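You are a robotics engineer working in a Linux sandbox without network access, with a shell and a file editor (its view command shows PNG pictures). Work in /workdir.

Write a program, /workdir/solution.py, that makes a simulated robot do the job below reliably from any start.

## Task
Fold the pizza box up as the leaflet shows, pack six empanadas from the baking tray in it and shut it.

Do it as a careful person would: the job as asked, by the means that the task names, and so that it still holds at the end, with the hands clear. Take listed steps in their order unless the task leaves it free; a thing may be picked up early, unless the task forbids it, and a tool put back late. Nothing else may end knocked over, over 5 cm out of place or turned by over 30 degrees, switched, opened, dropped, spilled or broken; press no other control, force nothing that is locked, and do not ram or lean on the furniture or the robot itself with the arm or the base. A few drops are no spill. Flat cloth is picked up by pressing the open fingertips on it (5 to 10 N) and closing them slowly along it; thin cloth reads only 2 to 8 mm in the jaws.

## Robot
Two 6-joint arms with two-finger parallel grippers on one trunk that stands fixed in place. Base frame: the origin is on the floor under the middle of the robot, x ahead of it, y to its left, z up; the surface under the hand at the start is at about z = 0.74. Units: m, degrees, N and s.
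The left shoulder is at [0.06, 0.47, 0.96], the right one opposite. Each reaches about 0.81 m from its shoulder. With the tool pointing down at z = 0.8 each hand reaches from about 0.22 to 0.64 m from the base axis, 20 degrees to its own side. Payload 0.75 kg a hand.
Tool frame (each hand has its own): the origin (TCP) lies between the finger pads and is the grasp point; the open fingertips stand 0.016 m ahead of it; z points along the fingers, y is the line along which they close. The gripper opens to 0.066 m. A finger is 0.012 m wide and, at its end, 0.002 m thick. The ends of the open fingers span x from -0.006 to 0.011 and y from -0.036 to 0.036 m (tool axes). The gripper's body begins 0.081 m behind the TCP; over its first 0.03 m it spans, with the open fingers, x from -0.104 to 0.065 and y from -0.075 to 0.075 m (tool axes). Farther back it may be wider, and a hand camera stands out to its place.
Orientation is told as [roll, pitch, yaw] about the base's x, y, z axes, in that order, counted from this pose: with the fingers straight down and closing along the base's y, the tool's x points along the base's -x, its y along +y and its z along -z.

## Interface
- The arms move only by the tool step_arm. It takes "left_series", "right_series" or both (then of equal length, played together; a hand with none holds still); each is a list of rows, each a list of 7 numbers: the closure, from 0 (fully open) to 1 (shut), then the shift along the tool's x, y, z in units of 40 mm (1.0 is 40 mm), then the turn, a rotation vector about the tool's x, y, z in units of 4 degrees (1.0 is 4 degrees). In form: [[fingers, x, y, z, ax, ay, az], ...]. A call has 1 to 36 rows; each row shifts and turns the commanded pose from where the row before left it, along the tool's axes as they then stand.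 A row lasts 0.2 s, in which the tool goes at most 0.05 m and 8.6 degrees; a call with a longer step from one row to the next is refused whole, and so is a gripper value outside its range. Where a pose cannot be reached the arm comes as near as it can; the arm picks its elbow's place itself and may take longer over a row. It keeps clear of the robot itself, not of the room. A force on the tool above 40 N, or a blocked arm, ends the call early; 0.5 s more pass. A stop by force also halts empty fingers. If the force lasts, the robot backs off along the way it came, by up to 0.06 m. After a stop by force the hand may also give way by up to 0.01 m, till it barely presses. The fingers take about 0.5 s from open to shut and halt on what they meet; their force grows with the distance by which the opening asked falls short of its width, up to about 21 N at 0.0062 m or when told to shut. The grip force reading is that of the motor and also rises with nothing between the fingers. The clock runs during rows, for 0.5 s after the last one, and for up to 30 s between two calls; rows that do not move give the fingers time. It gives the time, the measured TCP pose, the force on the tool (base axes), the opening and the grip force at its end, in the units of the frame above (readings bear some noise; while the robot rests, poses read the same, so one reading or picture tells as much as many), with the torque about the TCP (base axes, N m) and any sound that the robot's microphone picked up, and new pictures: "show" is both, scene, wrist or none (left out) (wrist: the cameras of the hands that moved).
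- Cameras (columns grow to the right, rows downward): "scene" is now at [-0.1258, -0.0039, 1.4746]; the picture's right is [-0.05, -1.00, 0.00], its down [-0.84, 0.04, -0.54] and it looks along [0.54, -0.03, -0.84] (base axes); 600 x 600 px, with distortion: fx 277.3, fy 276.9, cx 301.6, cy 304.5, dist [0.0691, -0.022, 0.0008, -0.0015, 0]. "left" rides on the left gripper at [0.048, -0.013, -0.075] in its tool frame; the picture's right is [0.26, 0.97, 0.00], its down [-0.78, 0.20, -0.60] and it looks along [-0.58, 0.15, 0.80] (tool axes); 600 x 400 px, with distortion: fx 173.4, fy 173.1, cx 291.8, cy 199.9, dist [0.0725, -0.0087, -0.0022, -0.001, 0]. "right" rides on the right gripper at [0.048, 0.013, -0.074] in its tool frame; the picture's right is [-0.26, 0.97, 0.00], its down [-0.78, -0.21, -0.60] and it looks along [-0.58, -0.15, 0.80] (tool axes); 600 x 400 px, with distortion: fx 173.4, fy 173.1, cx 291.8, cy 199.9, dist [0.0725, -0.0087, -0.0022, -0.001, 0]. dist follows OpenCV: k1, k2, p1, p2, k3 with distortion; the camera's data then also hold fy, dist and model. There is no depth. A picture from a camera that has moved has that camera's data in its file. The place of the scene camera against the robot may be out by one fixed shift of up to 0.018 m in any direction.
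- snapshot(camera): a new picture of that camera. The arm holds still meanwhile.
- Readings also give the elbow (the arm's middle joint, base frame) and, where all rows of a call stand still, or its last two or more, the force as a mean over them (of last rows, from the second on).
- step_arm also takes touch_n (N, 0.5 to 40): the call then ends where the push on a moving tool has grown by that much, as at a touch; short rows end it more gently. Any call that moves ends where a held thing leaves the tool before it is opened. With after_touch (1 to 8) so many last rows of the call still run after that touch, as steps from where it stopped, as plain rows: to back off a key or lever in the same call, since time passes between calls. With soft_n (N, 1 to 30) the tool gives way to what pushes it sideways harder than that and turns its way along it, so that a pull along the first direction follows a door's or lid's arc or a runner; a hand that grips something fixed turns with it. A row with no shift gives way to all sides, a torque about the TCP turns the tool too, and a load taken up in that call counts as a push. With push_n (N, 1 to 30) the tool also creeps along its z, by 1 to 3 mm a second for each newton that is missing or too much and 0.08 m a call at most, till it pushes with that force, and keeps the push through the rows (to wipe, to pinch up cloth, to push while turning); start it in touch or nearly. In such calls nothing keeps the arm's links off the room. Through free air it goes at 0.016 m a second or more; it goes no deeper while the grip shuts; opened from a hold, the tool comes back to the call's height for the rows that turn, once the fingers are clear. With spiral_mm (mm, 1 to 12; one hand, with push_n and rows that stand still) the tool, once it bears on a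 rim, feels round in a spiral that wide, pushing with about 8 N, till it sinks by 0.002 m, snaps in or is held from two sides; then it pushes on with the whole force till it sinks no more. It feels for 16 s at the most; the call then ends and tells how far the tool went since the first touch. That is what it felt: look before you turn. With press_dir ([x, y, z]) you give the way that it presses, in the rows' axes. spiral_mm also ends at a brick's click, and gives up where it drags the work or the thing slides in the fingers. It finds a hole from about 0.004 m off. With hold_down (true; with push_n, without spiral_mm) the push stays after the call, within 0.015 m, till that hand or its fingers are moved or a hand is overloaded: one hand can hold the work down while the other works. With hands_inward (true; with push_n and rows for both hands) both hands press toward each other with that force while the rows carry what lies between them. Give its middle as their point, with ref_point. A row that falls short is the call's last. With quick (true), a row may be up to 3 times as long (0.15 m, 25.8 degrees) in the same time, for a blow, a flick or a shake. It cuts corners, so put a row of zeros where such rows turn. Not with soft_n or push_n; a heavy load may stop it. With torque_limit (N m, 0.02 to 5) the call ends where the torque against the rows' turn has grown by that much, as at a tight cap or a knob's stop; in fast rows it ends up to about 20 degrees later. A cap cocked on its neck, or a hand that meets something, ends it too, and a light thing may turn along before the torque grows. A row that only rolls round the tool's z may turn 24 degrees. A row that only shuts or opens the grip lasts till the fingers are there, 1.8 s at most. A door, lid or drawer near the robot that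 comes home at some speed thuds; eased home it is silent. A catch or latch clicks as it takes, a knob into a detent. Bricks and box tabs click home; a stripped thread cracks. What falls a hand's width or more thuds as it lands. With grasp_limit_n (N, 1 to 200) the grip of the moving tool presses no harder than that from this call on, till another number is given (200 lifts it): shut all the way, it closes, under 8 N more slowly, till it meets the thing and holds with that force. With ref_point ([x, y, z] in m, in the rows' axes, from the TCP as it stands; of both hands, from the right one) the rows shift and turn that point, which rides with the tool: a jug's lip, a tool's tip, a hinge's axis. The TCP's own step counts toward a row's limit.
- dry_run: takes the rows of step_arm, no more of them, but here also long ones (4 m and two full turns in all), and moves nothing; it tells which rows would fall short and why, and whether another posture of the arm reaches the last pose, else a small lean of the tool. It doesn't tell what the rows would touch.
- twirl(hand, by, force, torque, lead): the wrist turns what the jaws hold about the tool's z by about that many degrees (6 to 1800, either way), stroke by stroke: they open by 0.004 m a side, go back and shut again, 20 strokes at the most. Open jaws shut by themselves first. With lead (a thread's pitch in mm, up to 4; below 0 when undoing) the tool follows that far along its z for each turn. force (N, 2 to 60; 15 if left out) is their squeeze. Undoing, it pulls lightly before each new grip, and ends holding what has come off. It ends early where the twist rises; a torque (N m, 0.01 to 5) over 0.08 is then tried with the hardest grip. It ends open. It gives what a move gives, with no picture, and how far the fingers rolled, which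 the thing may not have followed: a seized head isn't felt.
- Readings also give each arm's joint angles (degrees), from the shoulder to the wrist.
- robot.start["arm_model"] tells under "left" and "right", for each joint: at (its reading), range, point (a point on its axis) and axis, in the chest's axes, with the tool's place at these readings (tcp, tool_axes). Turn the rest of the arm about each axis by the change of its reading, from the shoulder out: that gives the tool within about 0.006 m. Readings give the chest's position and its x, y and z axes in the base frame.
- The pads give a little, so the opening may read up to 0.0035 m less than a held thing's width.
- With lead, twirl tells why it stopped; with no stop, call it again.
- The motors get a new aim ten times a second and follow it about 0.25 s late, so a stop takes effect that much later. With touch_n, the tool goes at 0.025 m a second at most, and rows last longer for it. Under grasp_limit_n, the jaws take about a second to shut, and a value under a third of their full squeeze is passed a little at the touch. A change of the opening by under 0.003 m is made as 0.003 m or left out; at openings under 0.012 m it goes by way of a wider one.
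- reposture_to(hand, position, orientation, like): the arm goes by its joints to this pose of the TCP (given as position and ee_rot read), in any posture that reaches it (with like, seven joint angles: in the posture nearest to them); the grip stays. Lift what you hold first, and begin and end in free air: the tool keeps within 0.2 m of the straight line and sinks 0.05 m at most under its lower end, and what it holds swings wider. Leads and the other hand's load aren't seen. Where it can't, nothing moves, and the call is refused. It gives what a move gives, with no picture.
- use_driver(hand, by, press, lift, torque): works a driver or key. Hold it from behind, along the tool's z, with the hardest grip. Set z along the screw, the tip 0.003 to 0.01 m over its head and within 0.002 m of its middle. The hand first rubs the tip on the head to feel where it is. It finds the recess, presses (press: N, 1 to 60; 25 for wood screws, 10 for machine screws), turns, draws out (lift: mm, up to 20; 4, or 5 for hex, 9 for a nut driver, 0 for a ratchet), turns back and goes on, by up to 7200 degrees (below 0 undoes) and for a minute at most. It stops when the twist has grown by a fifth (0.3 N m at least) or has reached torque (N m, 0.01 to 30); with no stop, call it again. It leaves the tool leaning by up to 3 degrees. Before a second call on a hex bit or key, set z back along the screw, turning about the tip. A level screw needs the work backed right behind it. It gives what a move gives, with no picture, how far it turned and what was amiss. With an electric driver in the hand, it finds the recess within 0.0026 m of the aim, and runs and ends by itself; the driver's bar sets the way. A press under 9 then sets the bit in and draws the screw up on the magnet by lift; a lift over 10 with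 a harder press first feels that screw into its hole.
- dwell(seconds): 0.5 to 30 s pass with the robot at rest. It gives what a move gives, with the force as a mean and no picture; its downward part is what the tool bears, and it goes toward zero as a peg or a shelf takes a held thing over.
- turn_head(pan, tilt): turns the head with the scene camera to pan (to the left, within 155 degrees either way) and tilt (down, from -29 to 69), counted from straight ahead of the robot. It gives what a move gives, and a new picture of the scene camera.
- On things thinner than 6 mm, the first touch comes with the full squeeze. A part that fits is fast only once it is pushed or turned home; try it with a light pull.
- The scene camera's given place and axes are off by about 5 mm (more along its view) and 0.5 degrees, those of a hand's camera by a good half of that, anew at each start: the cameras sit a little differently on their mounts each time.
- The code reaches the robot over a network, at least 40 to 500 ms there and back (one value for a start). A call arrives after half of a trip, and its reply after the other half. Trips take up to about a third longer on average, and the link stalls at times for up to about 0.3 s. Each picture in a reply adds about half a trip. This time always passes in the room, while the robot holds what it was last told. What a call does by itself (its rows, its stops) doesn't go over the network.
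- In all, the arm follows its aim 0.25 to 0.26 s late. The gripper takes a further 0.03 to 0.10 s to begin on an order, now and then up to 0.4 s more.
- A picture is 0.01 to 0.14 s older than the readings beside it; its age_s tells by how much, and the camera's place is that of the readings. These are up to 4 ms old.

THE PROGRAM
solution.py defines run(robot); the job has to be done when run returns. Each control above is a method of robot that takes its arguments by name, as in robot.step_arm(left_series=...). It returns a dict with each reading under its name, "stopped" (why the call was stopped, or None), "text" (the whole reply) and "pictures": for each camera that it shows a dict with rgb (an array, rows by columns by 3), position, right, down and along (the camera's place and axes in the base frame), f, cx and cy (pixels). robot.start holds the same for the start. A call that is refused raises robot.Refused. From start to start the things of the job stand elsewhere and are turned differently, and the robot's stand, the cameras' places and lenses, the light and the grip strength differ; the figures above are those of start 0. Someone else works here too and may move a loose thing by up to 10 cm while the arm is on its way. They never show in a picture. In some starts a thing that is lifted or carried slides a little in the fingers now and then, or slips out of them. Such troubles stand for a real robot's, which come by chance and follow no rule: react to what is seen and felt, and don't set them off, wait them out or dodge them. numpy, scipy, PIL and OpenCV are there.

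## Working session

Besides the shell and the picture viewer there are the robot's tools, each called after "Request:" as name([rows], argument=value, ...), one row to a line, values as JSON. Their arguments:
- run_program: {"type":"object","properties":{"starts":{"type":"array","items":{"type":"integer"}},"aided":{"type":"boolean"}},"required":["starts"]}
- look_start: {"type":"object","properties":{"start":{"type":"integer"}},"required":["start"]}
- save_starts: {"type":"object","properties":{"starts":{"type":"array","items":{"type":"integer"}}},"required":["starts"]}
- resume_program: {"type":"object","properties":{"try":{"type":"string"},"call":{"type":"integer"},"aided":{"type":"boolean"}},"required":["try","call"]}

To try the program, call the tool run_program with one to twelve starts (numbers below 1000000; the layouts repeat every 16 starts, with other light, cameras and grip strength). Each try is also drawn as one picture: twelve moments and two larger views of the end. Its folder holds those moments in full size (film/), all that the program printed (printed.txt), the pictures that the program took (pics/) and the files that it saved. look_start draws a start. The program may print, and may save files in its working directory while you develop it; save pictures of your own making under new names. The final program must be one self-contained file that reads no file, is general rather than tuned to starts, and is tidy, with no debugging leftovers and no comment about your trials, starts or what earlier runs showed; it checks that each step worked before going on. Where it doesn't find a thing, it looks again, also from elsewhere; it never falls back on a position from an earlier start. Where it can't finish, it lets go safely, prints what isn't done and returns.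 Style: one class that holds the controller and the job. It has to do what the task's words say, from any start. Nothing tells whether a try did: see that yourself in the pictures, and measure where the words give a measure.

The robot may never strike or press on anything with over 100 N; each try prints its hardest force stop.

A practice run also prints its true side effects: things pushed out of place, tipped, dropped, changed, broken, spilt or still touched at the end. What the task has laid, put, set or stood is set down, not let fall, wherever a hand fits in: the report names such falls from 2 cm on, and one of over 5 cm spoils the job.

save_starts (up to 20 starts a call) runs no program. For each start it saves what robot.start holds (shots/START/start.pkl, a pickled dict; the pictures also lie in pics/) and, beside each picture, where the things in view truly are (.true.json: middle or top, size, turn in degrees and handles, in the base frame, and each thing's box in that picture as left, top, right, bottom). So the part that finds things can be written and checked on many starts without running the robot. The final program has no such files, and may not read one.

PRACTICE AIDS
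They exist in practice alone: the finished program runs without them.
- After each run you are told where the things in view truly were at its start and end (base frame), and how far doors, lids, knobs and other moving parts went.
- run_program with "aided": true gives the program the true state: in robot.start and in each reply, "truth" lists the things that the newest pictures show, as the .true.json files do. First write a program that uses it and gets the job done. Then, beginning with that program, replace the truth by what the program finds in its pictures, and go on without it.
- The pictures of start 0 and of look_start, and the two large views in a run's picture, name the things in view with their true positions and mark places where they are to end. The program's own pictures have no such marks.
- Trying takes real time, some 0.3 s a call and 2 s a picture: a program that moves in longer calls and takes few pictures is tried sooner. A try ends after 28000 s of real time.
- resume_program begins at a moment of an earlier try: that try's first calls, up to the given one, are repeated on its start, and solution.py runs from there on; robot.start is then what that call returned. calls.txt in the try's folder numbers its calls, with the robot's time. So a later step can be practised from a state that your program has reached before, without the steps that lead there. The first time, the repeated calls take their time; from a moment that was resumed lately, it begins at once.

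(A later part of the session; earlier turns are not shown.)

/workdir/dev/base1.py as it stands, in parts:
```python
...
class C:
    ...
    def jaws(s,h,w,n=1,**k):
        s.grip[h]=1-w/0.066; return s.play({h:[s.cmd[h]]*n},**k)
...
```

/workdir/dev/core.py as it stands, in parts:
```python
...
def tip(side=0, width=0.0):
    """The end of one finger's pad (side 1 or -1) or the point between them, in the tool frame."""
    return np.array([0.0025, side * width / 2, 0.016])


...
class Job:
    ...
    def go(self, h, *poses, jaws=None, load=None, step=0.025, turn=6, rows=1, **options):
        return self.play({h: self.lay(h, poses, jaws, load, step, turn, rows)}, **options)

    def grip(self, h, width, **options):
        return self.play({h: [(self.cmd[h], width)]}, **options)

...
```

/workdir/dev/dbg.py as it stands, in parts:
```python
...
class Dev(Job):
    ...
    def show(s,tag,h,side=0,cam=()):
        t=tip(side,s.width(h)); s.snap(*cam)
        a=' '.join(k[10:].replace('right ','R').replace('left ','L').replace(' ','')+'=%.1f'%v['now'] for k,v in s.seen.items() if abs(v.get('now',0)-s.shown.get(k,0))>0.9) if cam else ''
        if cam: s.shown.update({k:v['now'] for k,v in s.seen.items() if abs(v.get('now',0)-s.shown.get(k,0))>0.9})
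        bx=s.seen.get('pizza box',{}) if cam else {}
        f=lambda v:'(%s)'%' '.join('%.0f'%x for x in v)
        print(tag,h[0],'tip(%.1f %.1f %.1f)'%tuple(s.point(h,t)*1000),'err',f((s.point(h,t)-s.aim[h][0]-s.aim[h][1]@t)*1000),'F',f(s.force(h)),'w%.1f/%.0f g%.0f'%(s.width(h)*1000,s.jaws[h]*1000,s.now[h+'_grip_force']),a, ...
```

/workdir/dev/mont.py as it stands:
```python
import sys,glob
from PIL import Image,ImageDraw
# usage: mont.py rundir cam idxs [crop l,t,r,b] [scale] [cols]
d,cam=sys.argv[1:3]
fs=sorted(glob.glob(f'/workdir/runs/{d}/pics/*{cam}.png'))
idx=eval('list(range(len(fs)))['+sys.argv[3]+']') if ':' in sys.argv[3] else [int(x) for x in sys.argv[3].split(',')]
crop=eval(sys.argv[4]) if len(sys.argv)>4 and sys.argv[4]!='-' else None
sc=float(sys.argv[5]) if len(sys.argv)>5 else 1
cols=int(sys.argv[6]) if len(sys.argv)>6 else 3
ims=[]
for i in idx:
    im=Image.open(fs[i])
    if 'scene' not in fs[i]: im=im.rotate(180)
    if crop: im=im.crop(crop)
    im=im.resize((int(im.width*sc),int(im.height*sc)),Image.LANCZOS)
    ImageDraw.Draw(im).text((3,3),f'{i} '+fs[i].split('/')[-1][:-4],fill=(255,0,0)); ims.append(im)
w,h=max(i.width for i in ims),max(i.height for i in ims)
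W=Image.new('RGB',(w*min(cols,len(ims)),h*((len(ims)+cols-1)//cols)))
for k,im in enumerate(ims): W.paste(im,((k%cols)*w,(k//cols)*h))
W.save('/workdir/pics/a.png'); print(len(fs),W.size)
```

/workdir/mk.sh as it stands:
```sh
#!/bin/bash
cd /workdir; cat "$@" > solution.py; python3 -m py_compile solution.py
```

```bash
cd /workdir; cat dev/dbg.py dev/fold.py dev/two.py dev/t.py
```

```text
import pickle
OFF0={'left':np.radians([-1.5,-0.3,0.5,2.6,-2.95,-0.95]),'right':np.radians([1.31,-0.35,1.09,-3.25,-2.41,-1.85])}
class Dev(Job):
    seen={}; shown={}
    def __init__(s,robot,off=OFF0):
        Job.__init__(s,robot)
        if off:
            s.off={h:off[h].copy() for h in off}
            for h in SIDE: s.resync(h)
    def play(s,plans,**k):
        ok=Job.play(s,plans,**k)
        ex=[l for l in s.now['text'].split('\n') if not l.startswith(('time','left_','right_','chest','head','stops so far','left joints','right joints'))]
        if ex: print('  >>',[e[:110] for e in ex])
        return ok
    def snap(s,*cams):
        for c in cams:
            r=s.robot.snapshot(camera=c)
            for x in r.get('truth',[]): s.seen[x['name']]=x
    def ang(s,n): return s.seen['pizza box '+n]['now']
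    def box(s):
        t=s.seen['pizza box']; return np.array(t['centre'])*[1,1,0]+Z*TABLE,rot(Z,t['yaw']+180)
    def show(s,tag,h,side=0,cam=()):
        t=tip(side,s.width(h)); s.snap(*cam)
        a=' '.join(k[10:].replace('right ','R').replace('left ','L').replace(' ','')+'=%.1f'%v['now'] for k,v in s.seen.items() if abs(v.get('now',0)-s.shown.get(k,0))>0.9) if cam else ''
        if cam: s.shown.update({k:v['now'] for k,v in s.seen.items() if abs(v.get('now',0)-s.shown.get(k,0))>0.9})
        bx=s.seen.get('pizza box',{}) if cam else {}
        f=lambda v:'(%s)'%' '.join('%.0f'%x for x in v)
        print(tag,h[0],'tip(%.1f %.1f %.1f)'%tuple(s.point(h,t)*1000),'err',f((s.point(h,t)-s.aim[h][0]-s.aim[h][1]@t)*1000),'F',f(s.force(h)),'w%.1f/%.0f g%.0f'%(s.width(h)*1000,s.jaws[h]*1000,s.now[h+'_grip_force']),a,*([f(np.array(bx['centre'][:2])*1000),bx['yaw'],bx['tilt'] or ''] if bx else []))
from scipy.optimize import brentq
def bear(s,h,P,R,side,w,F,jaws=None,**k):
    t=tip(side,w)
    for _ in range(2):
        ok=s.go(h,at(P,R,t),jaws=jaws,load=(Z*s.push+s.H,t),**k)
        if ok or 'left the tool' not in s.now['stopped']: break
    s.push=np.clip(s.push+0.4*(F-s.force(h)[2]),0.4*F,1.25*F)
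    P[2]=s.point(h,t)[2]
    return ok
def edge(L,d,th,al):
    th,al=np.radians([th,al]); u=d+L*np.cos(th)+0.0015*np.sin(th); v=-0.0015+L*np.sin(th)-0.0015*np.cos(th)
    return u*np.cos(al)+v*np.sin(al),-u*np.sin(al)+v*np.cos(al)
def gap(L,d,th,al):
    if th<=al+90: return edge(L,d,th,al)[0]
    th,al=np.radians([th,al]); return ((d*np.sin(th)+0.0015*np.cos(th))+0.0015)/np.sin(th-al)
def away(s,h,P,side):
    w=s.width(h); R=s.aim[h][1]; s.H=Z*0; P=s.point(h,tip(side,w))
    s.go(h,at(P+Z*0.003,R,tip(side,w)),rows=3); s.go(h,at(P+Z*0.010,R,tip(side,WIDE)),jaws=[WIDE],step=0.004,rows=3)
def over(s,h,pose,z=0.86,jaws=None):
    p,R=s.aim[h]; z=max(z,pose[0][2])
    s.go(h,(np.r_[p[:2],max(z,p[2])],R),(np.r_[pose[0][:2],z],pose[1]),jaws=jaws,step=0.04,turn=8); s.go(h,pose)
def lift(s,h,K,n,L,side,name,F=26,H=3,pre=0.0095,amax=45):
    c,B=s.box(); n=B@np.array(n,float); K=c+B@np.array(K,float); ax=np.cross(n,Z); s.H=n*0
    RR=lambda a: rot(ax,a)@tool(-Z,-n*side)
    w=WIDE; I,O=tip(side,w),tip(-side,w); E=K+n*(L+0.004); log=[]
    over(s,h,at(E+Z*0.014,RR(2),O),jaws=w); s.settle(h,tries=2)
    P=E-n*w; s.go(h,at(P+Z*0.002,RR(2),I),load=(Z*3,I),step=0.004); zi=s.point(h,I)[2]
    s.go(h,at(E+Z*0.008,RR(-7),O))
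    s.go(h,at(E-Z*0.001,RR(-7),O),load=(Z*3,O),step=0.004); zo=s.point(h,O)[2]
    lev=-np.degrees((zi-zo)/w); E[2]=zo; E=E-n*0.007
    s.go(h,at(E,RR(-7),O),load=(Z*2,O),step=0.003)
    P=E-n*w; P[2]=zi
    s.go(h,at(P,RR(lev-0.3),I),load=(Z*10,I*[1,0.3,1]),turn=1.5)
    P=s.point(h,I); s.push=F-5
    bear(s,h,P,RR(lev),side,w,F,rows=2); w=s.width(h); s.H=n*H
    bear(s,h,P,RR(lev+0.2),side,w-0.001,F,jaws=w-pre-0.001,rows=3); log.append('%.1f/%.0f'%(s.width(h)*1000,s.now[h+'_grip_force']))
    d=s.width(h)-L; last=s.width(h); P+=n*(w-0.001-last)
    for a in (2,5,9,13,18,24,31,38,45):
        if a>amax: break
        al=np.radians(a); wg=d*np.cos(al)+np.sqrt(L*L-(d*np.sin(al))**2)
        w=s.width(h)+wg-last; last=wg
        bear(s,h,P,RR(lev+a),side,w,F,jaws=w-np.interp(a,[13,24],[pre,0.007]),turn=2); log.append('%d:%.1f/%.0f/%.0f'%(a,s.width(h)*1000,s.now[h+'_grip_force'],s.force(h)[2]))
        if s.now[h+'_grip_force']<3 or s.width(h)<L-0.002: break
        P+=n*max(0,w-s.width(h))
    away(s,h,P,side)
    s.go(h,at(P+Z*0.08,RR(0),tip(side,WIDE))); s.snap(h,'scene'); print(name,'lev%.1f'%lev,' '.join(log[-4:]),'-> %.1f'%s.ang(name),np.round(s.box()[0][:2]*1000))
def bend(s,h,K,n,L,side,name,top):
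    th=th0=s.ang(name); F=np.interp(th0,[10,40],[24,16]); H=np.interp(th0,[10,40],[3,1])
    c,B=s.box(); n=B@np.array(n,float); K=c+B@np.array(K,float); ax=np.cross(n,Z); log=[]
    RR=lambda a: rot(ax,a)@tool(-Z,-n*side)
    a0=np.interp(th0,[5,20],[-2,0]); d=min(L*0.92,WIDE-0.004-edge(L,0,th0,0)[0]); w=min(WIDE,edge(L,d,th0,0)[0]+0.007); I=tip(side,w)
    P=K-n*d; s.H=n*0
    over(s,h,at(P+Z*max(0.012,L*np.sin(np.radians(th0))+0.008),RR(a0),I),jaws=w); s.settle(h,tries=2)
    s.go(h,at(P+Z*0.008,RR(a0),I),at(P+Z*0.002,RR(a0),I),load=(Z*5,I),step=0.006)
    P=s.point(h,I); s.push=F-4; bear(s,h,P,RR(a0),side,w,F,rows=2)
    d=(K-P)@n; log.append('d%.0f'%(d*1000))
    wg,up=edge(L,d,th0,a0); s.H=n*H
    pre=lambda dl: np.interp(dl,[10,20,35,60],[0.008,0.0065,0.004,0.002])
    bear(s,h,P,RR(a0),side,wg,F,jaws=[wg-pre(th0)],rows=3)
    def note(a,th,wg):
        s.snap(h) if s.verbose else 0
        log.append('%d:%.0f[%.0f] %.0f/%.0f/%.0f'%(a,th,s.ang(name),(s.width(h)-wg)*1000,s.now[h+'_grip_force'],s.force(h)[2]))
    for a in (6,15,25,35,45):
        th=min(top,brentq(lambda t:edge(L,d,t,a)[1]-up,a-5,a+90) if edge(L,d,a+90,a)[1]>up else a+90)
        wg=gap(L,d,th,a)
        bear(s,h,P,RR(a),side,wg,F,jaws=[wg-pre(th-a)],turn=2.5); note(a,th,wg)
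    if th-45>45:
        s.H=n*0
        while th<top and edge(L,d,min(top,th+12),45)[0]>0.002:
            th=min(top,th+12); wg=gap(L,d,th,45)
            bear(s,h,P,RR(45),side,wg,F,jaws=[max(0,wg-0.003)],rows=3); note(45,th,wg)
    away(s,h,P,side)
    s.go(h,at(P+Z*0.02,RR(20),tip(side,WIDE)),at(P+Z*0.08,RR(0),tip(side,WIDE))); s.snap(h,'scene'); print(name,' '.join(log),'-> %.1f'%s.ang(name),np.round(s.box()[0][:2]*1000))
def drag(s,h,spot,goal,R):
    c,B=s.box(); P=c+B@np.array(spot,float); t=tip(); v=np.r_[np.array(goal)-c[:2],0]
    over(s,h,at(P+Z*0.015,R),jaws=0.03); s.settle(h,tries=1)
    s.go(h,at(P+Z*0.002,R),load=(Z*10,t),step=0.005); P=s.point(h,t)
    s.go(h,at(P+v,R),load=(Z*10+unit(v)*3,t),step=0.008)
    s.go(h,at(P+v+Z*0.004,R),at(P+v+Z*0.08,R)); s.snap(h,'scene'); print('drag',np.round(c[:2]*1000),'->',np.round(s.box()[0][:2]*1000),s.seen['pizza box']['yaw'])
def crease(s,h,K,n,L,side,name,want,home):
    for k in range(8):
        s.snap(h,'scene')
        if s.ang(name)>want-3: break
        if np.linalg.norm(s.box()[0][:2]-home)>0.012: drag(s,h,[0,-0.06 if K[1]>-0.15 else -0.25,0],home,s.aim[h][1])
        if s.ang(name)<4: lift(s,h,K,n,L,side,name)
        else: bend(s,h,K,n,L,side,name,min(168,14+want/0.58))
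def leaning(h,p,least=0):
    v=(p-shoulder(h))*[1,1,0]; u=unit(v)
    a=max(np.radians(least),np.arcsin(np.clip((np.linalg.norm(v)-0.535)/0.2156,0,0.75)))
    return tool(u*np.sin(a)-Z*np.cos(a),np.cross(Z,u))
def hold(s,h,spot,F=15,least=20):
    c,B=s.box(); P=c+B@np.array(spot,float); R=leaning(h,P,least); t=np.array([0.011,0,0.016])
    over(s,h,at(P+Z*0.02,R,t),jaws=0.03); s.settle(h,tries=1)
    s.go(h,at(P+Z*0.002,R,t),load=(Z*4,t),step=0.006); P=s.point(h,t)
    s.go(h,at(P,R,t),load=(Z*F,t),rows=3); s.show('hold',h)
def rise(s,h,z=0.88,jaws=None):
    p,R=s.aim[h]; s.go(h,(p+Z*0.004,R),(np.r_[p[:2],z],R),jaws=jaws)
def park(s,h):
    rise(s,h); p=np.array([0.33,-0.3*SIDE[h]-0.08,0.92]); s.go(h,(p,leaning(h,p)),step=0.04,turn=8)
def ear(s,h,sx,sy,name,top=150):
    s.snap(h,'scene'); c,B=s.box(); K=c+B@np.array([sx*0.1065,sy*0.1085,0.049]); t=np.array([0.0025,0,-0.004])
    def pt(a):
        a=np.radians(a); e=np.cos(a)*sy*Y-np.sin(a)*sx*X; m=-np.sin(a)*sy*Y-np.cos(a)*sx*X
        return K+B@(0.036*e-0.011*m)
    A=np.r_[np.arange(min(s.ang(name),60)-25,top,12),top]; P=[pt(a) for a in A]
    R=leaning(h,max(P,key=lambda p:np.linalg.norm((p-shoulder(h))[:2])),8)
    over(s,h,at(P[0],R,t),jaws=0.0); s.settle(h,tries=1)
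    s.go(h,*[at(p,R,t) for p in P]); s.settle(h,tries=1); s.show('ear',h,0,[h])
    s.go(h,*[at(pt(a),R,t) for a in (top-20,top-40,top-60,top-75)]); rise(s,h,0.85); s.show('ear done',h,0,[h,'scene'])
def chain(s,h,x=-0.02):
    s.snap(h,'scene'); c,B=s.box(); n=B@Y; ax=np.cross(n,Z); side=-1
    RR=lambda a: rot(ax,a)@tool(-Z,-n*side)
    O=tip(-side,WIDE); K=c+B@np.array([x,0.111,0.0015]); E=K+n*0.112
    dirn=lambda a: n*np.cos(np.radians(a))+Z*np.sin(np.radians(a))
    over(s,h,at(E+Z*0.012,RR(-40),O),jaws=WIDE); s.settle(h,tries=2)
    s.go(h,at(E-Z*0.001,RR(-40),O),load=(Z*2,O),step=0.004); E[2]=s.point(h,O)[2]; s.show('down',h,-side)
    s.go(h,at(E-n*0.020,RR(-40),O),load=(Z*2,O),step=0.003); s.show('under',h,-side,[h])
    for a in (8,18,30,45,60,75,90):
        s.go(h,*[at(K+dirn(b)*0.086+dirn(b-90)*0.002,RR(-40+b/6),O) for b in (a-5,a)],load=(dirn(a-90)*2,O),step=0.006); s.show('arc%d'%a,h,-side,[h])
    p,R=s.aim[h]; s.go(h,(p+n*0.03,R),(p+n*0.07+Z*0.02,R)); s.show('back',h,0,[h,'scene'])
def roll(s,h,x=-0.02):
    s.snap(h,'scene'); c,B=s.box(); n=B@Y; ax=np.cross(n,Z); side=-1
    RR=lambda a: rot(ax,a)@tool(-Z,-n*side)
    K=c+B@np.array([x,0.111,0.0015]); dirn=lambda a: n*np.cos(np.radians(a))+Z*np.sin(np.radians(a))
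    I=tip(side,WIDE); a0=min(60,s.ang('front wall'))-12
    first=[at(K+dirn(a)*0.088+dirn(a-90)*0.004,RR(-25),I) for a in np.linspace(a0,90,6)]
    over(s,h,(first[0][0]+n*0.03,first[0][1]),z=0.88,jaws=WIDE); s.go(h,*first,step=0.01); s.settle(h,tries=1); s.show('up',h,side,[h])
    for a in (120,150,180):
        s.go(h,*[at(K+Z*0.049+dirn(b)*0.042+dirn(b-90)*0.002,RR(-25+(b-90)/9),I) for b in (a-15,a)],step=0.006,load=(dirn(a-90)*6,I)); s.show('top%d'%a,h,side,[h])
    for a in (190,205,220,235,250,262,270):
        P=K+Z*0.049-n*0.007+dirn(a)*0.036+dirn(a-90)*0.0015; al=np.interp(a,[180,250],[-15,0])
        w=min(WIDE,(K+n*0.002-P)@n/np.cos(np.radians(al)))
        s.go(h,at(P,RR(al),tip(side,w)),jaws=[w-0.002],rows=3,load=(Z*4*np.cos(np.radians(a-180)),tip(side,w))); s.show('in%d'%a,h,side,[h])
    s.grip(h,0.002); s.show('shut',h,side,[h])
    s.grip(h,0.03); rise(s,h); s.show('done',h,side,[h,'scene'])
def clamp(s,h,sx,y=-0.085):
    s.snap(h,'scene'); c,B=s.box(); P=c+B@np.array([sx*0.1065,y,0.018]); R=tool(-Z,-B@X); t=tip()
    over(s,h,at(P+Z*0.045,R),jaws=0.04); s.settle(h,tries=2); s.go(h,at(P,R)); s.settle(h,tries=1)
    s.grip(h,0); s.go(h,at(P,R),load=(Z*8,t),rows=2); s.show('clamp',h,0,[h])
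def unclamp(s,h):
    s.go(h,s.aim[h],rows=2); s.grip(h,0.03); rise(s,h,0.86)
def run(robot):
    s=Dev(robot); h='left'; s.verbose=False
    s.reposture('right',[0.38,-0.3,0.9],DOWN)
    s.reposture('left',[0.33,0.1,0.9],DOWN)
    s.show('start',h,1,['left','scene'])
    for k in range(3):
        lift(s,h,[-0.06,0.1635,0],Y,0.0513+0.0036,-1,'wall top',amax=31); s.show('lifted',h,1,[h])
        if s.ang('wall top')+s.ang('inner wall')>8: break
    p,R=s.aim[h]; s.go(h,(p+Y*0.06+Z*0.03,R))
    hold(s,'right',[-0.02,-0.03,0],F=15,least=30)
    chain(s,'left')
    if s.ang('front wall')>20: roll(s,'left')
```

Request:
resume_program(try="039_start0", call=465, aided=true)

```text
start 0: the program ran to its end; ended at 806 s after 139 calls; force stops 1, the hardest at 40 N; side effects: pizza box is still touched; picture: runs/040_start0/film.png
truly, at the start (base frame, m): pizza box middle [0.43, -0.1, 0.741], turned -180.0 degrees; empanada middle [0.49, 0.329, 0.757], turned -161.0 degrees; pizza box inside top [0.43, -0.102, 0.743], turned -180.0 degrees; empanada middle [0.427, 0.233, 0.757], turned 10.0 degrees; empanada middle [0.407, 0.307, 0.757], turned 21.0 degrees; empanada middle [0.51, 0.255, 0.757], turned 18.0 degrees; empanada middle [0.593, 0.277, 0.757], turned -168.0 degrees; empanada middle [0.574, 0.351, 0.757], turned 8.0 degrees; pizza box right side middle [0.299, -0.1, 0.741], turned to 0.0 degrees (shut 90.0, open 0.0); baking tray middle [0.5, 0.292, 0.746], turned -75.0 degrees; pizza box right front ear middle [0.299, 0.037, 0.741], turned to -0.0 degrees (shut 90.0, open 0.0); pizza box front wall middle [0.43, 0.036, 0.741], turned to -0.0 degrees (shut 90.0, open 0.0); pizza box wall top middle [0.43, 0.064, 0.741], turned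 to 0.0 degrees (shut 90.0, open 0.0); pizza box inner wall middle [0.43, 0.091, 0.741], turned to 0.0 degrees (shut 90.0, open 0.0); pizza box right back ear middle [0.299, -0.236, 0.741], turned to 0.0 degrees (shut 90.0, open 0.0); pizza box back wall middle [0.43, -0.237, 0.741], turned to -0.0 degrees (shut 90.0, open 0.0)
truly, at the end (base frame, m): pizza box middle [0.383, -0.118, 0.741], turned -179.0 degrees; empanada middle [0.49, 0.329, 0.757], turned -161.0 degrees; pizza box inside top [0.383, -0.12, 0.743], turned -179.0 degrees; empanada middle [0.427, 0.233, 0.757], turned 10.0 degrees; empanada middle [0.407, 0.307, 0.757], turned 21.0 degrees; empanada middle [0.51, 0.255, 0.757], turned 18.0 degrees; empanada middle [0.593, 0.277, 0.757], turned -168.0 degrees; empanada middle [0.574, 0.351, 0.757], turned 8.0 degrees; pizza box inner wall middle [0.38, 0.002, 0.798], turned to 60.6 degrees (shut 90.0, open 0.0); pizza box right side middle [0.275, -0.121, 0.766], turned to 88.1 degrees (shut 90.0, open 0.0); pizza box wall top middle [0.379, 0.024, 0.784], turned to 40.6 degrees (shut 90.0, open 0.0); pizza box back wall middle [0.386, -0.254, 0.741], turned to 0.1 degrees (shut 90.0, open 0.0); pizza box left side middle [0.491, -0.115, 0.766], turned to 86.3 degrees (shut 90.0, open 0.0); pizza box front wall middle [0.38, 0.009, 0.761], turned to 52.0 degrees (shut 90.0, open 0.0); pizza box right front ear middle [0.302, -0.01, 0.767], turned to 85.9 degrees (shut 90.0, open 0.0); pizza box left front ear middle [0.459, -0.005, 0.768], turned to 84.5 degrees (shut 90.0, open 0.0)
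truly, parts that move: pizza box right side turns from 90 (shut) to 0 (open) degrees: 0 at the start, 0 to 89.8 on the way, 88.1 at the end; pizza box right front ear turns from 90 (shut) to 0 (open) degrees: -0 at the start, -12.7 to 153.4 on the way, 85.9 at the end; pizza box front wall turns from 90 (shut) to 0 (open) degrees: -0 at the start, -0.3 to 91.5 on the way, 52 at the end; pizza box wall top turns from 90 (shut) to 0 (open) degrees: 0 at the start, -1 to 71.6 on the way, 40.6 at the end; pizza box inner wall turns from 90 (shut) to 0 (open) degrees: 0 at the start, -0.1 to 111.1 on the way, 60.6 at the end; pizza box right back ear turns from 90 (shut) to 0 (open) degrees: 0 at the start, -13 to 0 on the way, -12.8 at the end; pizza box back wall turns from 90 (shut) to 0 (open) degrees: -0 at the start, -0.1 to 0.1 on the way, 0.1 at the end; pizza box left side turns from 90 (shut) to 0 (open) degrees: 84.8 at the start, 83.2 to 90.3 on the way, 86.3 at the end
F (-1 3 -8) w66.0/66 g0 frontwall=36.2 (382 -117) -179.0 
arc60 l tip(361.6 39.7 817.5) err (2 0 3) F (-8 12 1) w66.0/66 g0 Rfrontear=84.7 frontwall=50.8 Rside=86.8 (382 -117) -179.0 
arc75 l tip(362.4 18.3 826.4) err (3 -1 2) F (-7 13 2) w66.0/66 g0 Rfrontear=86.5 frontwall=66.1 Lfrontear=85.8 Lside=84.6 (382 -117) -179.0 
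arc90 l tip(362.9 -3.1 830.3) err (3 0 3) F (-8 13 -0) w66.0/66 g0 Rfrontear=88.4 frontwall=80.7 Lfrontear=88.2 (382 -117) -179.0 
back l tip(363.2 36.7 862.8) err (4 -0 1) F (8 -10 -3) w65.9/66 g0 innerwall=8.3 Rfrontear=83.8 walltop=1.1 frontwall=39.5 Lfrontear=83.8 (382 -117) -179.0 
up l tip(362.7 -0.8 828.8) err (3 1 -1) F (-8 11 1) w65.5/66 g0 innerwall=10.9 Rfrontear=88.6 walltop=4.0 frontwall=83.0 Lfrontear=88.4 Rside=85.1 Lside=83.5 (382 -117) -179.0 
top120 l tip(360.6 -26.5 828.7) err (0 -1 1) F (-6 13 1) w65.1/66 g0 innerwall=19.8 Rfrontear=99.9 walltop=13.2 frontwall=91.1 Lfrontear=97.1 (382 -117) -179.0 
top150 l tip(361.0 -42.8 813.9) err (0 -1 1) F (-7 13 4) w65.5/66 g0 innerwall=22.3 Rfrontear=105.8 walltop=39.3 Lfrontear=101.8 (382 -117) -179.0 
top180 l tip(361.2 -48.7 796.3) err (0 -1 4) F (-8 12 8) w65.5/66 g0 innerwall=31.5 Rfrontear=104.7 walltop=57.3 (382 -117) -179.0 
in190 l tip(361.2 -48.8 790.8) err (0 -1 5) F (-9 15 9) w44.2/44 g0 Rfrontear=96.8 walltop=64.8 Lfrontear=96.8 Lside=85.4 (382 -117) -179.0 
in205 l tip(361.5 -48.9 787.3) err (1 -2 11) F (-11 17 12) w43.6/41 g5 innerwall=40.1 walltop=63.7 (382 -117) -179.0 
in220 l tip(363.0 -43.2 774.6) err (2 -2 6) F (-9 15 7) w37.3/36 g7 innerwall=56.1 Rfrontear=94.0 walltop=68.6 Lfrontear=94.0 Rside=87.0 Lside=87.0 (382 -117) -179.0 
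in235 l tip(363.0 -36.4 772.0) err (2 -2 10) F (-11 19 10) w30.3/29 g6 innerwall=66.3 (382 -117) -179.0 
in250 l tip(363.2 -28.6 768.9) err (3 -2 12) F (-11 19 12) w22.4/21 g7 innerwall=80.6 Rfrontear=92.5 walltop=70.7 Lfrontear=92.5 (382 -117) -179.0 
in262 l tip(363.8 -22.5 767.1) err (3 -2 12) F (8 -11 4) w15.9/13 g7 innerwall=93.7 Rside=88.0 Lside=88.0 (383 -118) -179.0 
in270 l tip(363.6 -19.2 766.5) err (3 -3 12) F (6 -10 1) w12.6/9 g13 innerwall=100.5 Rfrontear=91.3 Lfrontear=91.3 (383 -118) -179.0 
shut l tip(363.7 -15.4 766.2) err (3 -1 12) F (-9 13 0) w8.5/2 g22 innerwall=111.1 Rfrontear=89.7 walltop=68.9 frontwall=90.1 Lfrontear=89.7 (383 -118) -179.0 
done l tip(360.6 -26.5 867.7) err (0 -2 4) F (0 -1 -5) w30.4/30 g0 innerwall=60.6 Rfrontear=85.9 walltop=40.6 frontwall=52.0 Lfrontear=84.5 Lside=86.3 (383 -118) -179.0
```

```bash
cd /workdir; cat runs/040_start0/printed.txt | head -30; ls runs/040_start0/pics | tail -60
```

```text
start l tip(328.4 102.8 869.3) err (-0 0 -0) F (8 -8 -3) w0.0/0 g15 Rfrontear=83.8 Rbackear=-13.0 Lbackear=-11.0 (380 -99) -179.0 
  >> ['stopped in row 3 (left hand): the held thing left the tool; the commanded pose is now the measured one']
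wall top lev-2.4 13:56.8/15/25 18:56.4/14/25 24:53.4/13/25 31:52.6/19/25 -> -1.0 [ 381. -106.]
lifted l tip(318.8 128.6 833.1) err (2 -3 9) F (6 -9 -3) w65.9/66 g0 innerwall=5.0 walltop=-1.0 Lfrontear=83.5 (381 -106) -179.0 
  >> ['stopped in row 2 (left hand): the force on the tool passed its limit at 40 N (the readings are from after the ']
wall top lev-2.3 13:62.7/14/25 18:62.0/14/27 24:56.6/7/25 31:49.7/1/-2 -> 0.2 [ 381. -112.]
lifted l tip(320.7 115.3 833.0) err (2 -4 9) F (6 -9 -2) w66.0/66 g0 innerwall=7.1 walltop=0.2 (381 -112) -179.0 
wall top lev-2.5 5:61.4/20/26 9:58.6/15/24 13:55.5/14/26 18:52.3/10/26 -> 0.8 [ 382. -116.]
lifted l tip(320.1 116.3 823.3) err (1 0 0) F (6 -9 -3) w65.9/66 g0 innerwall=8.0 (382 -116) -179.0 
hold r tip(372.0 -150.7 739.1) err (3 -2 -3) F (0 4 14) w30.2/30 g0 
down l tip(356.8 106.9 742.4) err (-1 0 2) F (-5 9 14) w65.7/66 g0 
under l tip(364.8 91.1 742.3) err (6 4 -0) F (-6 12 10) w65.9/66 g0 Rside=88.0 Lside=86.1 (382 -116) -179.0 
arc8 l tip(363.4 80.7 751.7) err (5 1 0) F (-1 3 -8) w66.0/66 g0 innerwall=10.8 walltop=3.8 frontwall=6.6 (382 -116) -179.0 
arc18 l tip(361.7 77.2 767.7) err (3 0 2) F (-0 2 -8) w66.0/66 g0 innerwall=13.4 walltop=6.4 frontwall=12.9 (382 -116) -179.0 
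arc30 l tip(361.3 70.7 783.7) err (3 1 1) F (1 1 -8) w66.0/66 g1 innerwall=14.4 walltop=7.4 frontwall=22.1 (382 -117) -179.0 
arc45 l tip(361.1 57.3 801.9) err (2 0 1) F (-1 3 -8) w66.0/66 g0 frontwall=36.2 (382 -117) -179.0 
arc60 l tip(361.6 39.7 817.5) err (2 0 3) F (-8 12 1) w66.0/66 g0 Rfrontear=84.7 frontwall=50.8 Rside=86.8 (382 -117) -179.0 
arc75 l tip(362.4 18.3 826.4) err (3 -1 2) F (-7 13 2) w66.0/66 g0 Rfrontear=86.5 frontwall=66.1 Lfrontear=85.8 Lside=84.6 (382 -117) -179.0 
arc90 l tip(362.9 -3.1 830.3) err (3 0 3) F (-8 13 -0) w66.0/66 g0 Rfrontear=88.4 frontwall=80.7 Lfrontear=88.2 (382 -117) -179.0 
back l tip(363.2 36.7 862.8) err (4 -0 1) F (8 -10 -3) w65.9/66 g0 innerwall=8.3 Rfrontear=83.8 walltop=1.1 frontwall=39.5 Lfrontear=83.8 (382 -117) -179.0 
up l tip(362.7 -0.8 828.8) err (3 1 -1) F (-8 11 1) w65.5/66 g0 innerwall=10.9 Rfrontear=88.6 walltop=4.0 frontwall=83.0 Lfrontear=88.4 Rside=85.1 Lside=83.5 (382 -117) -179.0 
top120 l tip(360.6 -26.5 828.7) err (0 -1 1) F (-6 13 1) w65.1/66 g0 innerwall=19.8 Rfrontear=99.9 walltop=13.2 frontwall=91.1 Lfrontear=97.1 (382 -117) -179.0 
top150 l tip(361.0 -42.8 813.9) err (0 -1 1) F (-7 13 4) w65.5/66 g0 innerwall=22.3 Rfrontear=105.8 walltop=39.3 Lfrontear=101.8 (382 -117) -179.0 
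top180 l tip(361.2 -48.7 796.3) err (0 -1 4) F (-8 12 8) w65.5/66 g0 innerwall=31.5 Rfrontear=104.7 walltop=57.3 (382 -117) -179.0 
in190 l tip(361.2 -48.8 790.8) err (0 -1 5) F (-9 15 9) w44.2/44 g0 Rfrontear=96.8 walltop=64.8 Lfrontear=96.8 Lside=85.4 (382 -117) -179.0 
in205 l tip(361.5 -48.9 787.3) err (1 -2 11) F (-11 17 12) w43.6/41 g5 innerwall=40.1 walltop=63.7 (382 -117) -179.0 
in220 l tip(363.0 -43.2 774.6) err (2 -2 6) F (-9 15 7) w37.3/36 g7 innerwall=56.1 Rfrontear=94.0 walltop=68.6 Lfrontear=94.0 Rside=87.0 Lside=87.0 (382 -117) -179.0 
in235 l tip(363.0 -36.4 772.0) err (2 -2 10) F (-11 19 10) w30.3/29 g6 innerwall=66.3 (382 -117) -179.0 
in250 l tip(363.2 -28.6 768.9) err (3 -2 12) F (-11 19 12) w22.4/21 g7 innerwall=80.6 Rfrontear=92.5 walltop=70.7 Lfrontear=92.5 (382 -117) -179.0 
in262 l tip(363.8 -22.5 767.1) err (3 -2 12) F (8 -11 4) w15.9/13 g7 innerwall=93.7 Rside=88.0 Lside=88.0 (383 -118) -179.0 
593_scene.json
593_scene.png
594_left.json
594_left.png
601_left.json
601_left.png
602_scene.json
602_scene.png
609_left.json
609_left.png
611_left.json
611_left.png
613_left.json
613_left.png
615_left.json
615_left.png
617_left.json
617_left.png
619_left.json
619_left.png
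621_left.json
621_left.png
623_left.json
623_left.png
625_left.json
625_left.png
626_scene.json
626_scene.png
627_left.json
627_left.png
628_scene.json
628_scene.png
633_left.json
633_left.png
635_left.json
635_left.png
637_left.json
637_left.png
639_left.json
639_left.png
641_left.json
641_left.png
643_left.json
643_left.png
645_left.json
645_left.png
647_left.json
647_left.png
649_left.json
649_left.png
651_left.json
651_left.png
653_left.json
653_left.png
655_left.json
655_left.png
658_left.json
658_left.png
659_scene.json
659_scene.png
```

View /workdir/runs/040_start0/film.png

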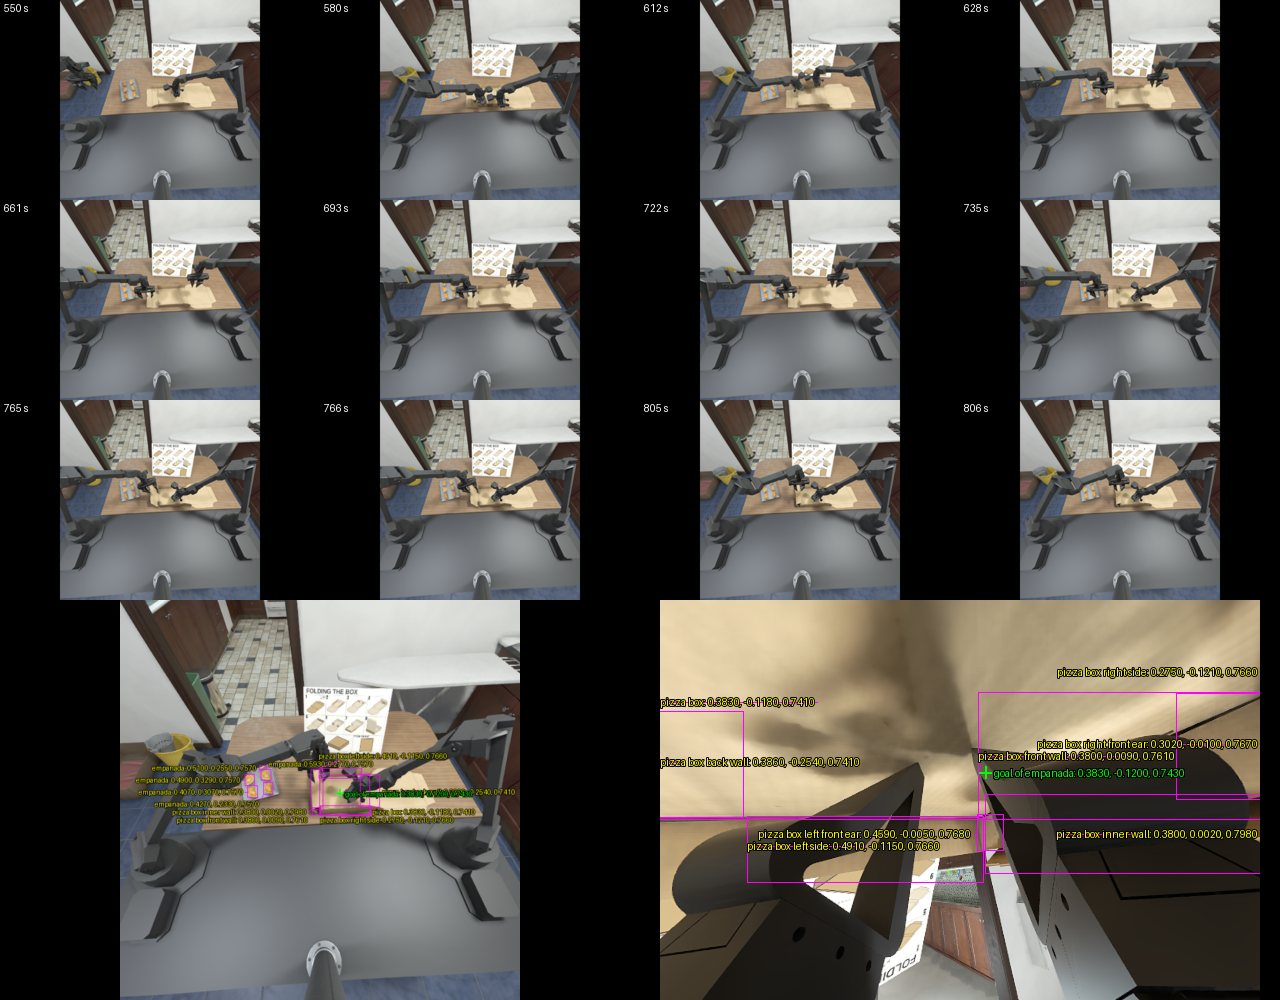

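```bash
cd /workdir; tail -12 runs/040_start0/calls.txt; python3 dev/mont.py 040_start0 left 633,637,641,647,653,655 - 1 2
```

```text
593 793.3 s step_arm
594 793.7 s snapshot
595 795.5 s step_arm
596 795.9 s snapshot
597 798.1 s step_arm
598 798.5 s snapshot
599 800.3 s step_arm
600 800.7 s snapshot
601 802.2 s step_arm
602 804.3 s step_arm
603 804.8 s snapshot
604 805.3 s snapshotTraceback (most recent call last):
  File "/workdir/dev/mont.py", line 12, in <module>
    im=Image.open(fs[i])
                  ~~^^^
IndexError: list index out of range
```

View /workdir/pics/a.png

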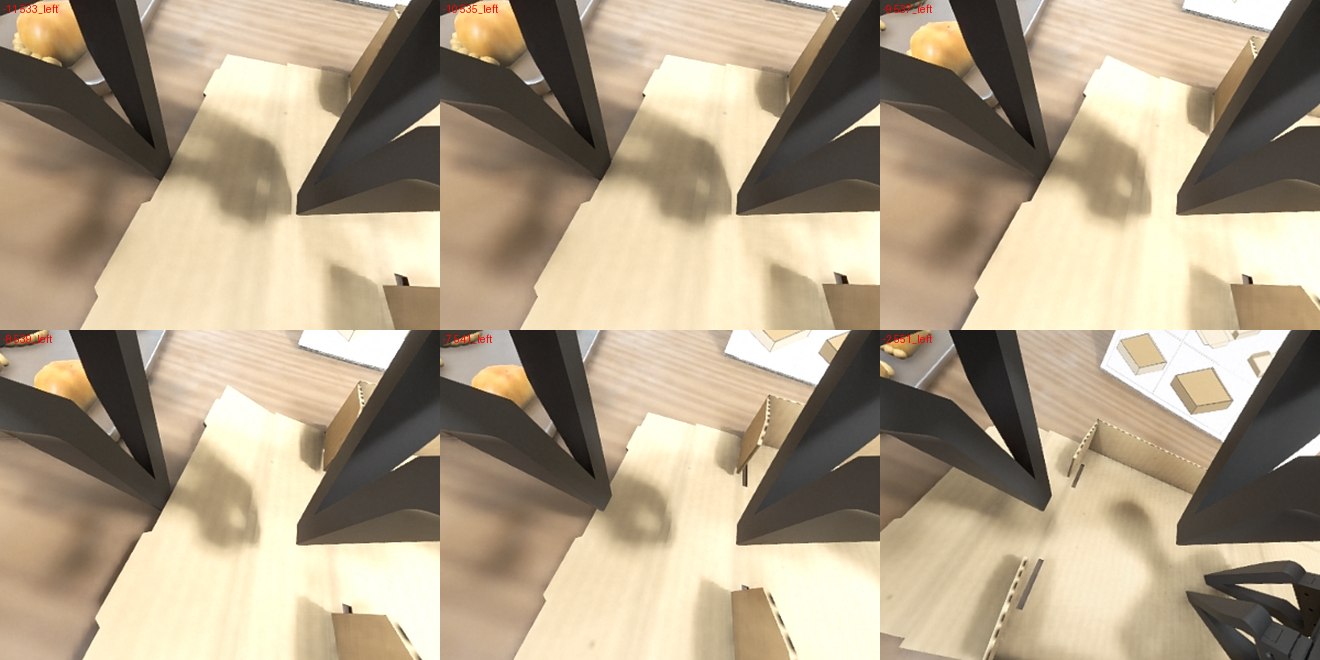

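```bash
cd /workdir; cat dev/mont.py; python3 dev/mont.py 040_start0 left -13,-10,-8,-5,-3,-2 - 1 2
```

```text
import sys,glob
from PIL import Image,ImageDraw
# usage: mont.py rundir cam idxs [crop l,t,r,b] [scale] [cols]
d,cam=sys.argv[1:3]
fs=sorted(glob.glob(f'/workdir/runs/{d}/pics/*{cam}.png'))
idx=eval('list(range(len(fs)))['+sys.argv[3]+']') if ':' in sys.argv[3] else [int(x) for x in sys.argv[3].split(',')]
crop=eval(sys.argv[4]) if len(sys.argv)>4 and sys.argv[4]!='-' else None
sc=float(sys.argv[5]) if len(sys.argv)>5 else 1
cols=int(sys.argv[6]) if len(sys.argv)>6 else 3
ims=[]
for i in idx:
    im=Image.open(fs[i])
    if 'scene' not in fs[i]: im=im.rotate(180)
    if crop: im=im.crop(crop)
    im=im.resize((int(im.width*sc),int(im.height*sc)),Image.LANCZOS)
    ImageDraw.Draw(im).text((3,3),f'{i} '+fs[i].split('/')[-1][:-4],fill=(255,0,0)); ims.append(im)
w,h=max(i.width for i in ims),max(i.height for i in ims)
W=Image.new('RGB',(w*min(cols,len(ims)),h*((len(ims)+cols-1)//cols)))
for k,im in enumerate(ims): W.paste(im,((k%cols)*w,(k//cols)*h))
W.save('/workdir/pics/a.png'); print(len(fs),W.size)
31 (1200, 1200)
```

View /workdir/pics/a.png

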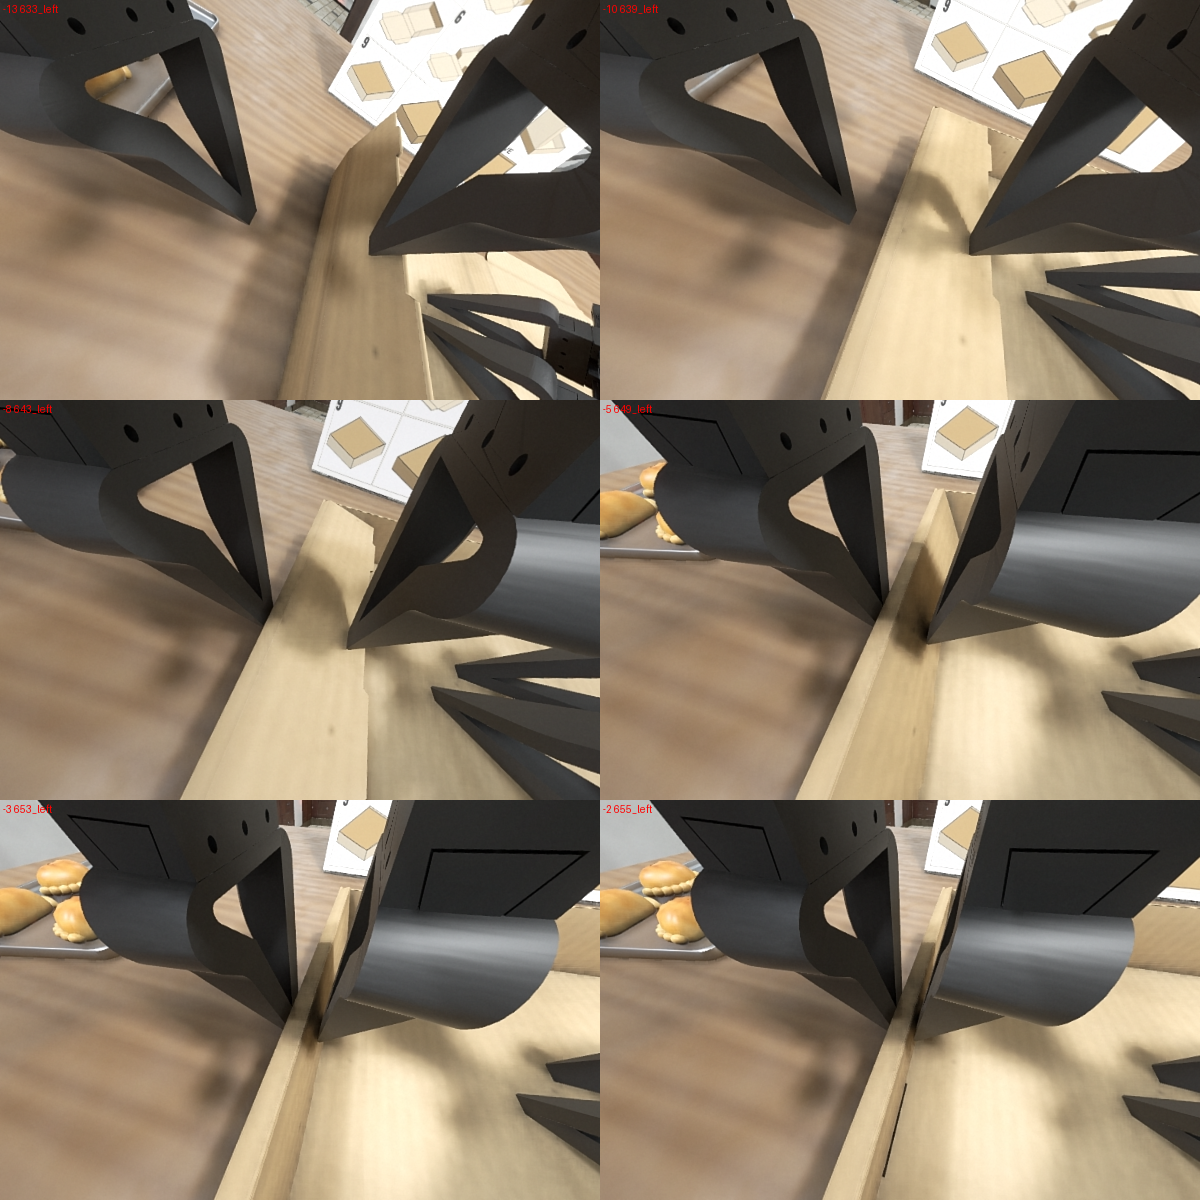

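```bash
cd /workdir; cat > dev/t.py <<'E'
def run(robot):
    s=Dev(robot); h='left'; s.verbose=False
    s.jaws[h]=0.002
    s.show('start',h,1,['left','scene'])
    p,R=s.aim[h]; t=tip()
    for F in (10,18,25,32):
        s.go(h,(p-Z*0.002,R),load=(Z*F,t),rows=3); s.show('down%d'%F,h,0,[h])
    for w in (0.009,0.0115,0.014,0.03):
        s.grip(h,w); s.show('w',h,0,[h])
E
./mk.sh dev/core.py dev/dbg.py dev/fold.py dev/two.py dev/t.py
```

```text
(no output)
```

Request:
resume_program(try="040_start0", call=599, aided=true)

```text
start 0: the program ran to its end; ended at 819 s after 18 calls; force stops 1, the hardest at 40 N; side effects: pizza box is still touched; pizza box inner is still touched; picture: runs/041_start0/film.png
truly, at the start (base frame, m): pizza box middle [0.43, -0.1, 0.741], turned -180.0 degrees; empanada middle [0.49, 0.329, 0.757], turned -161.0 degrees; pizza box inside top [0.43, -0.102, 0.743], turned -180.0 degrees; empanada middle [0.427, 0.233, 0.757], turned 10.0 degrees; empanada middle [0.407, 0.307, 0.757], turned 21.0 degrees; empanada middle [0.51, 0.255, 0.757], turned 18.0 degrees; empanada middle [0.593, 0.277, 0.757], turned -168.0 degrees; empanada middle [0.574, 0.351, 0.757], turned 8.0 degrees; pizza box right side middle [0.299, -0.1, 0.741], turned to 0.0 degrees (shut 90.0, open 0.0); baking tray middle [0.5, 0.292, 0.746], turned -75.0 degrees; pizza box right front ear middle [0.299, 0.037, 0.741], turned to -0.0 degrees (shut 90.0, open 0.0); pizza box front wall middle [0.43, 0.036, 0.741], turned to -0.0 degrees (shut 90.0, open 0.0); pizza box wall top middle [0.43, 0.064, 0.741], turned to 0.0 degrees (shut 90.0, open 0.0); pizza box inner wall middle [0.43, 0.091, 0.741], turned to 0.0 degrees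 (shut 90.0, open 0.0); pizza box right back ear middle [0.299, -0.236, 0.741], turned to 0.0 degrees (shut 90.0, open 0.0); pizza box back wall middle [0.43, -0.237, 0.741], turned to -0.0 degrees (shut 90.0, open 0.0)
truly, at the end (base frame, m): pizza box middle [0.382, -0.116, 0.741], turned -179.0 degrees; empanada middle [0.49, 0.329, 0.757], turned -161.0 degrees; pizza box inside top [0.382, -0.118, 0.743], turned -179.0 degrees; empanada middle [0.427, 0.233, 0.757], turned 10.0 degrees; empanada middle [0.407, 0.307, 0.757], turned 21.0 degrees; empanada middle [0.593, 0.277, 0.757], turned -168.0 degrees; empanada middle [0.574, 0.351, 0.757], turned 8.0 degrees; pizza box front wall middle [0.379, -0.005, 0.766], turned to 89.8 degrees (shut 90.0, open 0.0); pizza box inner wall middle [0.379, -0.012, 0.769], turned to 109.2 degrees (shut 90.0, open 0.0); pizza box wall top middle [0.379, -0.008, 0.792], turned to 68.6 degrees (shut 90.0, open 0.0); pizza box right front ear middle [0.301, -0.01, 0.767], turned to 89.6 degrees (shut 90.0, open 0.0); pizza box right side middle [0.275, -0.119, 0.766], turned to 88.4 degrees (shut 90.0, open 0.0); pizza box back wall middle [0.385, -0.253, 0.741], turned to 0.1 degrees (shut 90.0, open 0.0); pizza box left side middle [0.489, -0.114, 0.766], turned to 88.3 degrees (shut 90.0, open 0.0); pizza box right back ear middle [0.272, -0.254, 0.766], turned to -12.8 degrees (shut 90.0, open 0.0); pizza box left back ear middle [0.498, -0.249, 0.766], turned to -11.0 degrees (shut 90.0, open 0.0)
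truly, parts that move: pizza box right side turns from 90 (shut) to 0 (open) degrees: 0 at the start, 0 to 88.4 on the way, 88.4 at the end; pizza box right front ear turns from 90 (shut) to 0 (open) degrees: -0 at the start, -0 to 105.8 on the way, 89.6 at the end; pizza box front wall turns from 90 (shut) to 0 (open) degrees: -0 at the start, -0.3 to 91.5 on the way, 89.8 at the end; pizza box wall top turns from 90 (shut) to 0 (open) degrees: 0 at the start, -1 to 71.6 on the way, 68.6 at the end; pizza box inner wall turns from 90 (shut) to 0 (open) degrees: 0 at the start, -0.1 to 111.3 on the way, 109.2 at the end; pizza box right back ear turns from 90 (shut) to 0 (open) degrees: 0 at the start, -13 to 0 on the way, -12.8 at the end; pizza box back wall turns from 90 (shut) to 0 (open) degrees: -0 at the start, -0.1 to 0.1 on the way, 0.1 at the end; pizza box left front ear turns from 90 (shut) to 0 (open) degrees: 83.8 at the start, 83 to 101.8 on the way, 89.6 at the end
start l tip(363.2 -6.8 766.4) err (0 0 -0) F (-8 14 1) w8.5/2 g21 walltop=68.9 innerwall=111.1 frontwall=90.1 Rfrontear=89.7 Lfrontear=89.7 Rside=88.3 Lside=88.3 Rbackear=-12.8 (383 -118) -179.0 
down10 l tip(363.6 -11.0 766.4) err (0 0 2) F (0 2 7) w8.5/2 g20  (383 -118) -179.0 
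down18 l tip(363.8 -10.8 766.4) err (0 0 2) F (-7 11 19) w8.5/2 g21  (383 -118) -179.0 
down25 l tip(364.2 -10.6 764.9) err (1 0 1) F (1 -1 28) w8.7/2 g21  (383 -118) -179.0 
down32 l tip(363.6 -10.4 754.3) err (0 1 -10) F (4 -5 28) w8.7/2 g21 walltop=70.2 innerwall=109.9 (383 -118) -179.0 
w l tip(359.6 -10.1 743.9) err (-4 1 -20) F (2 -2 21) w10.8/9 g5 walltop=68.8 (382 -116) -179.0 
w l tip(359.8 -8.8 743.7) err (-4 2 -21) F (-4 6 21) w12.3/12 g3  (382 -116) -179.0 
w l tip(359.8 -8.8 743.7) err (-4 2 -21) F (-3 6 22) w12.3/14 g3  (382 -116) -179.0 
w l tip(359.4 -1.1 744.2) err (-4 10 -20) F (2 1 28) w28.2/30 g0  (382 -116) -179.0
```

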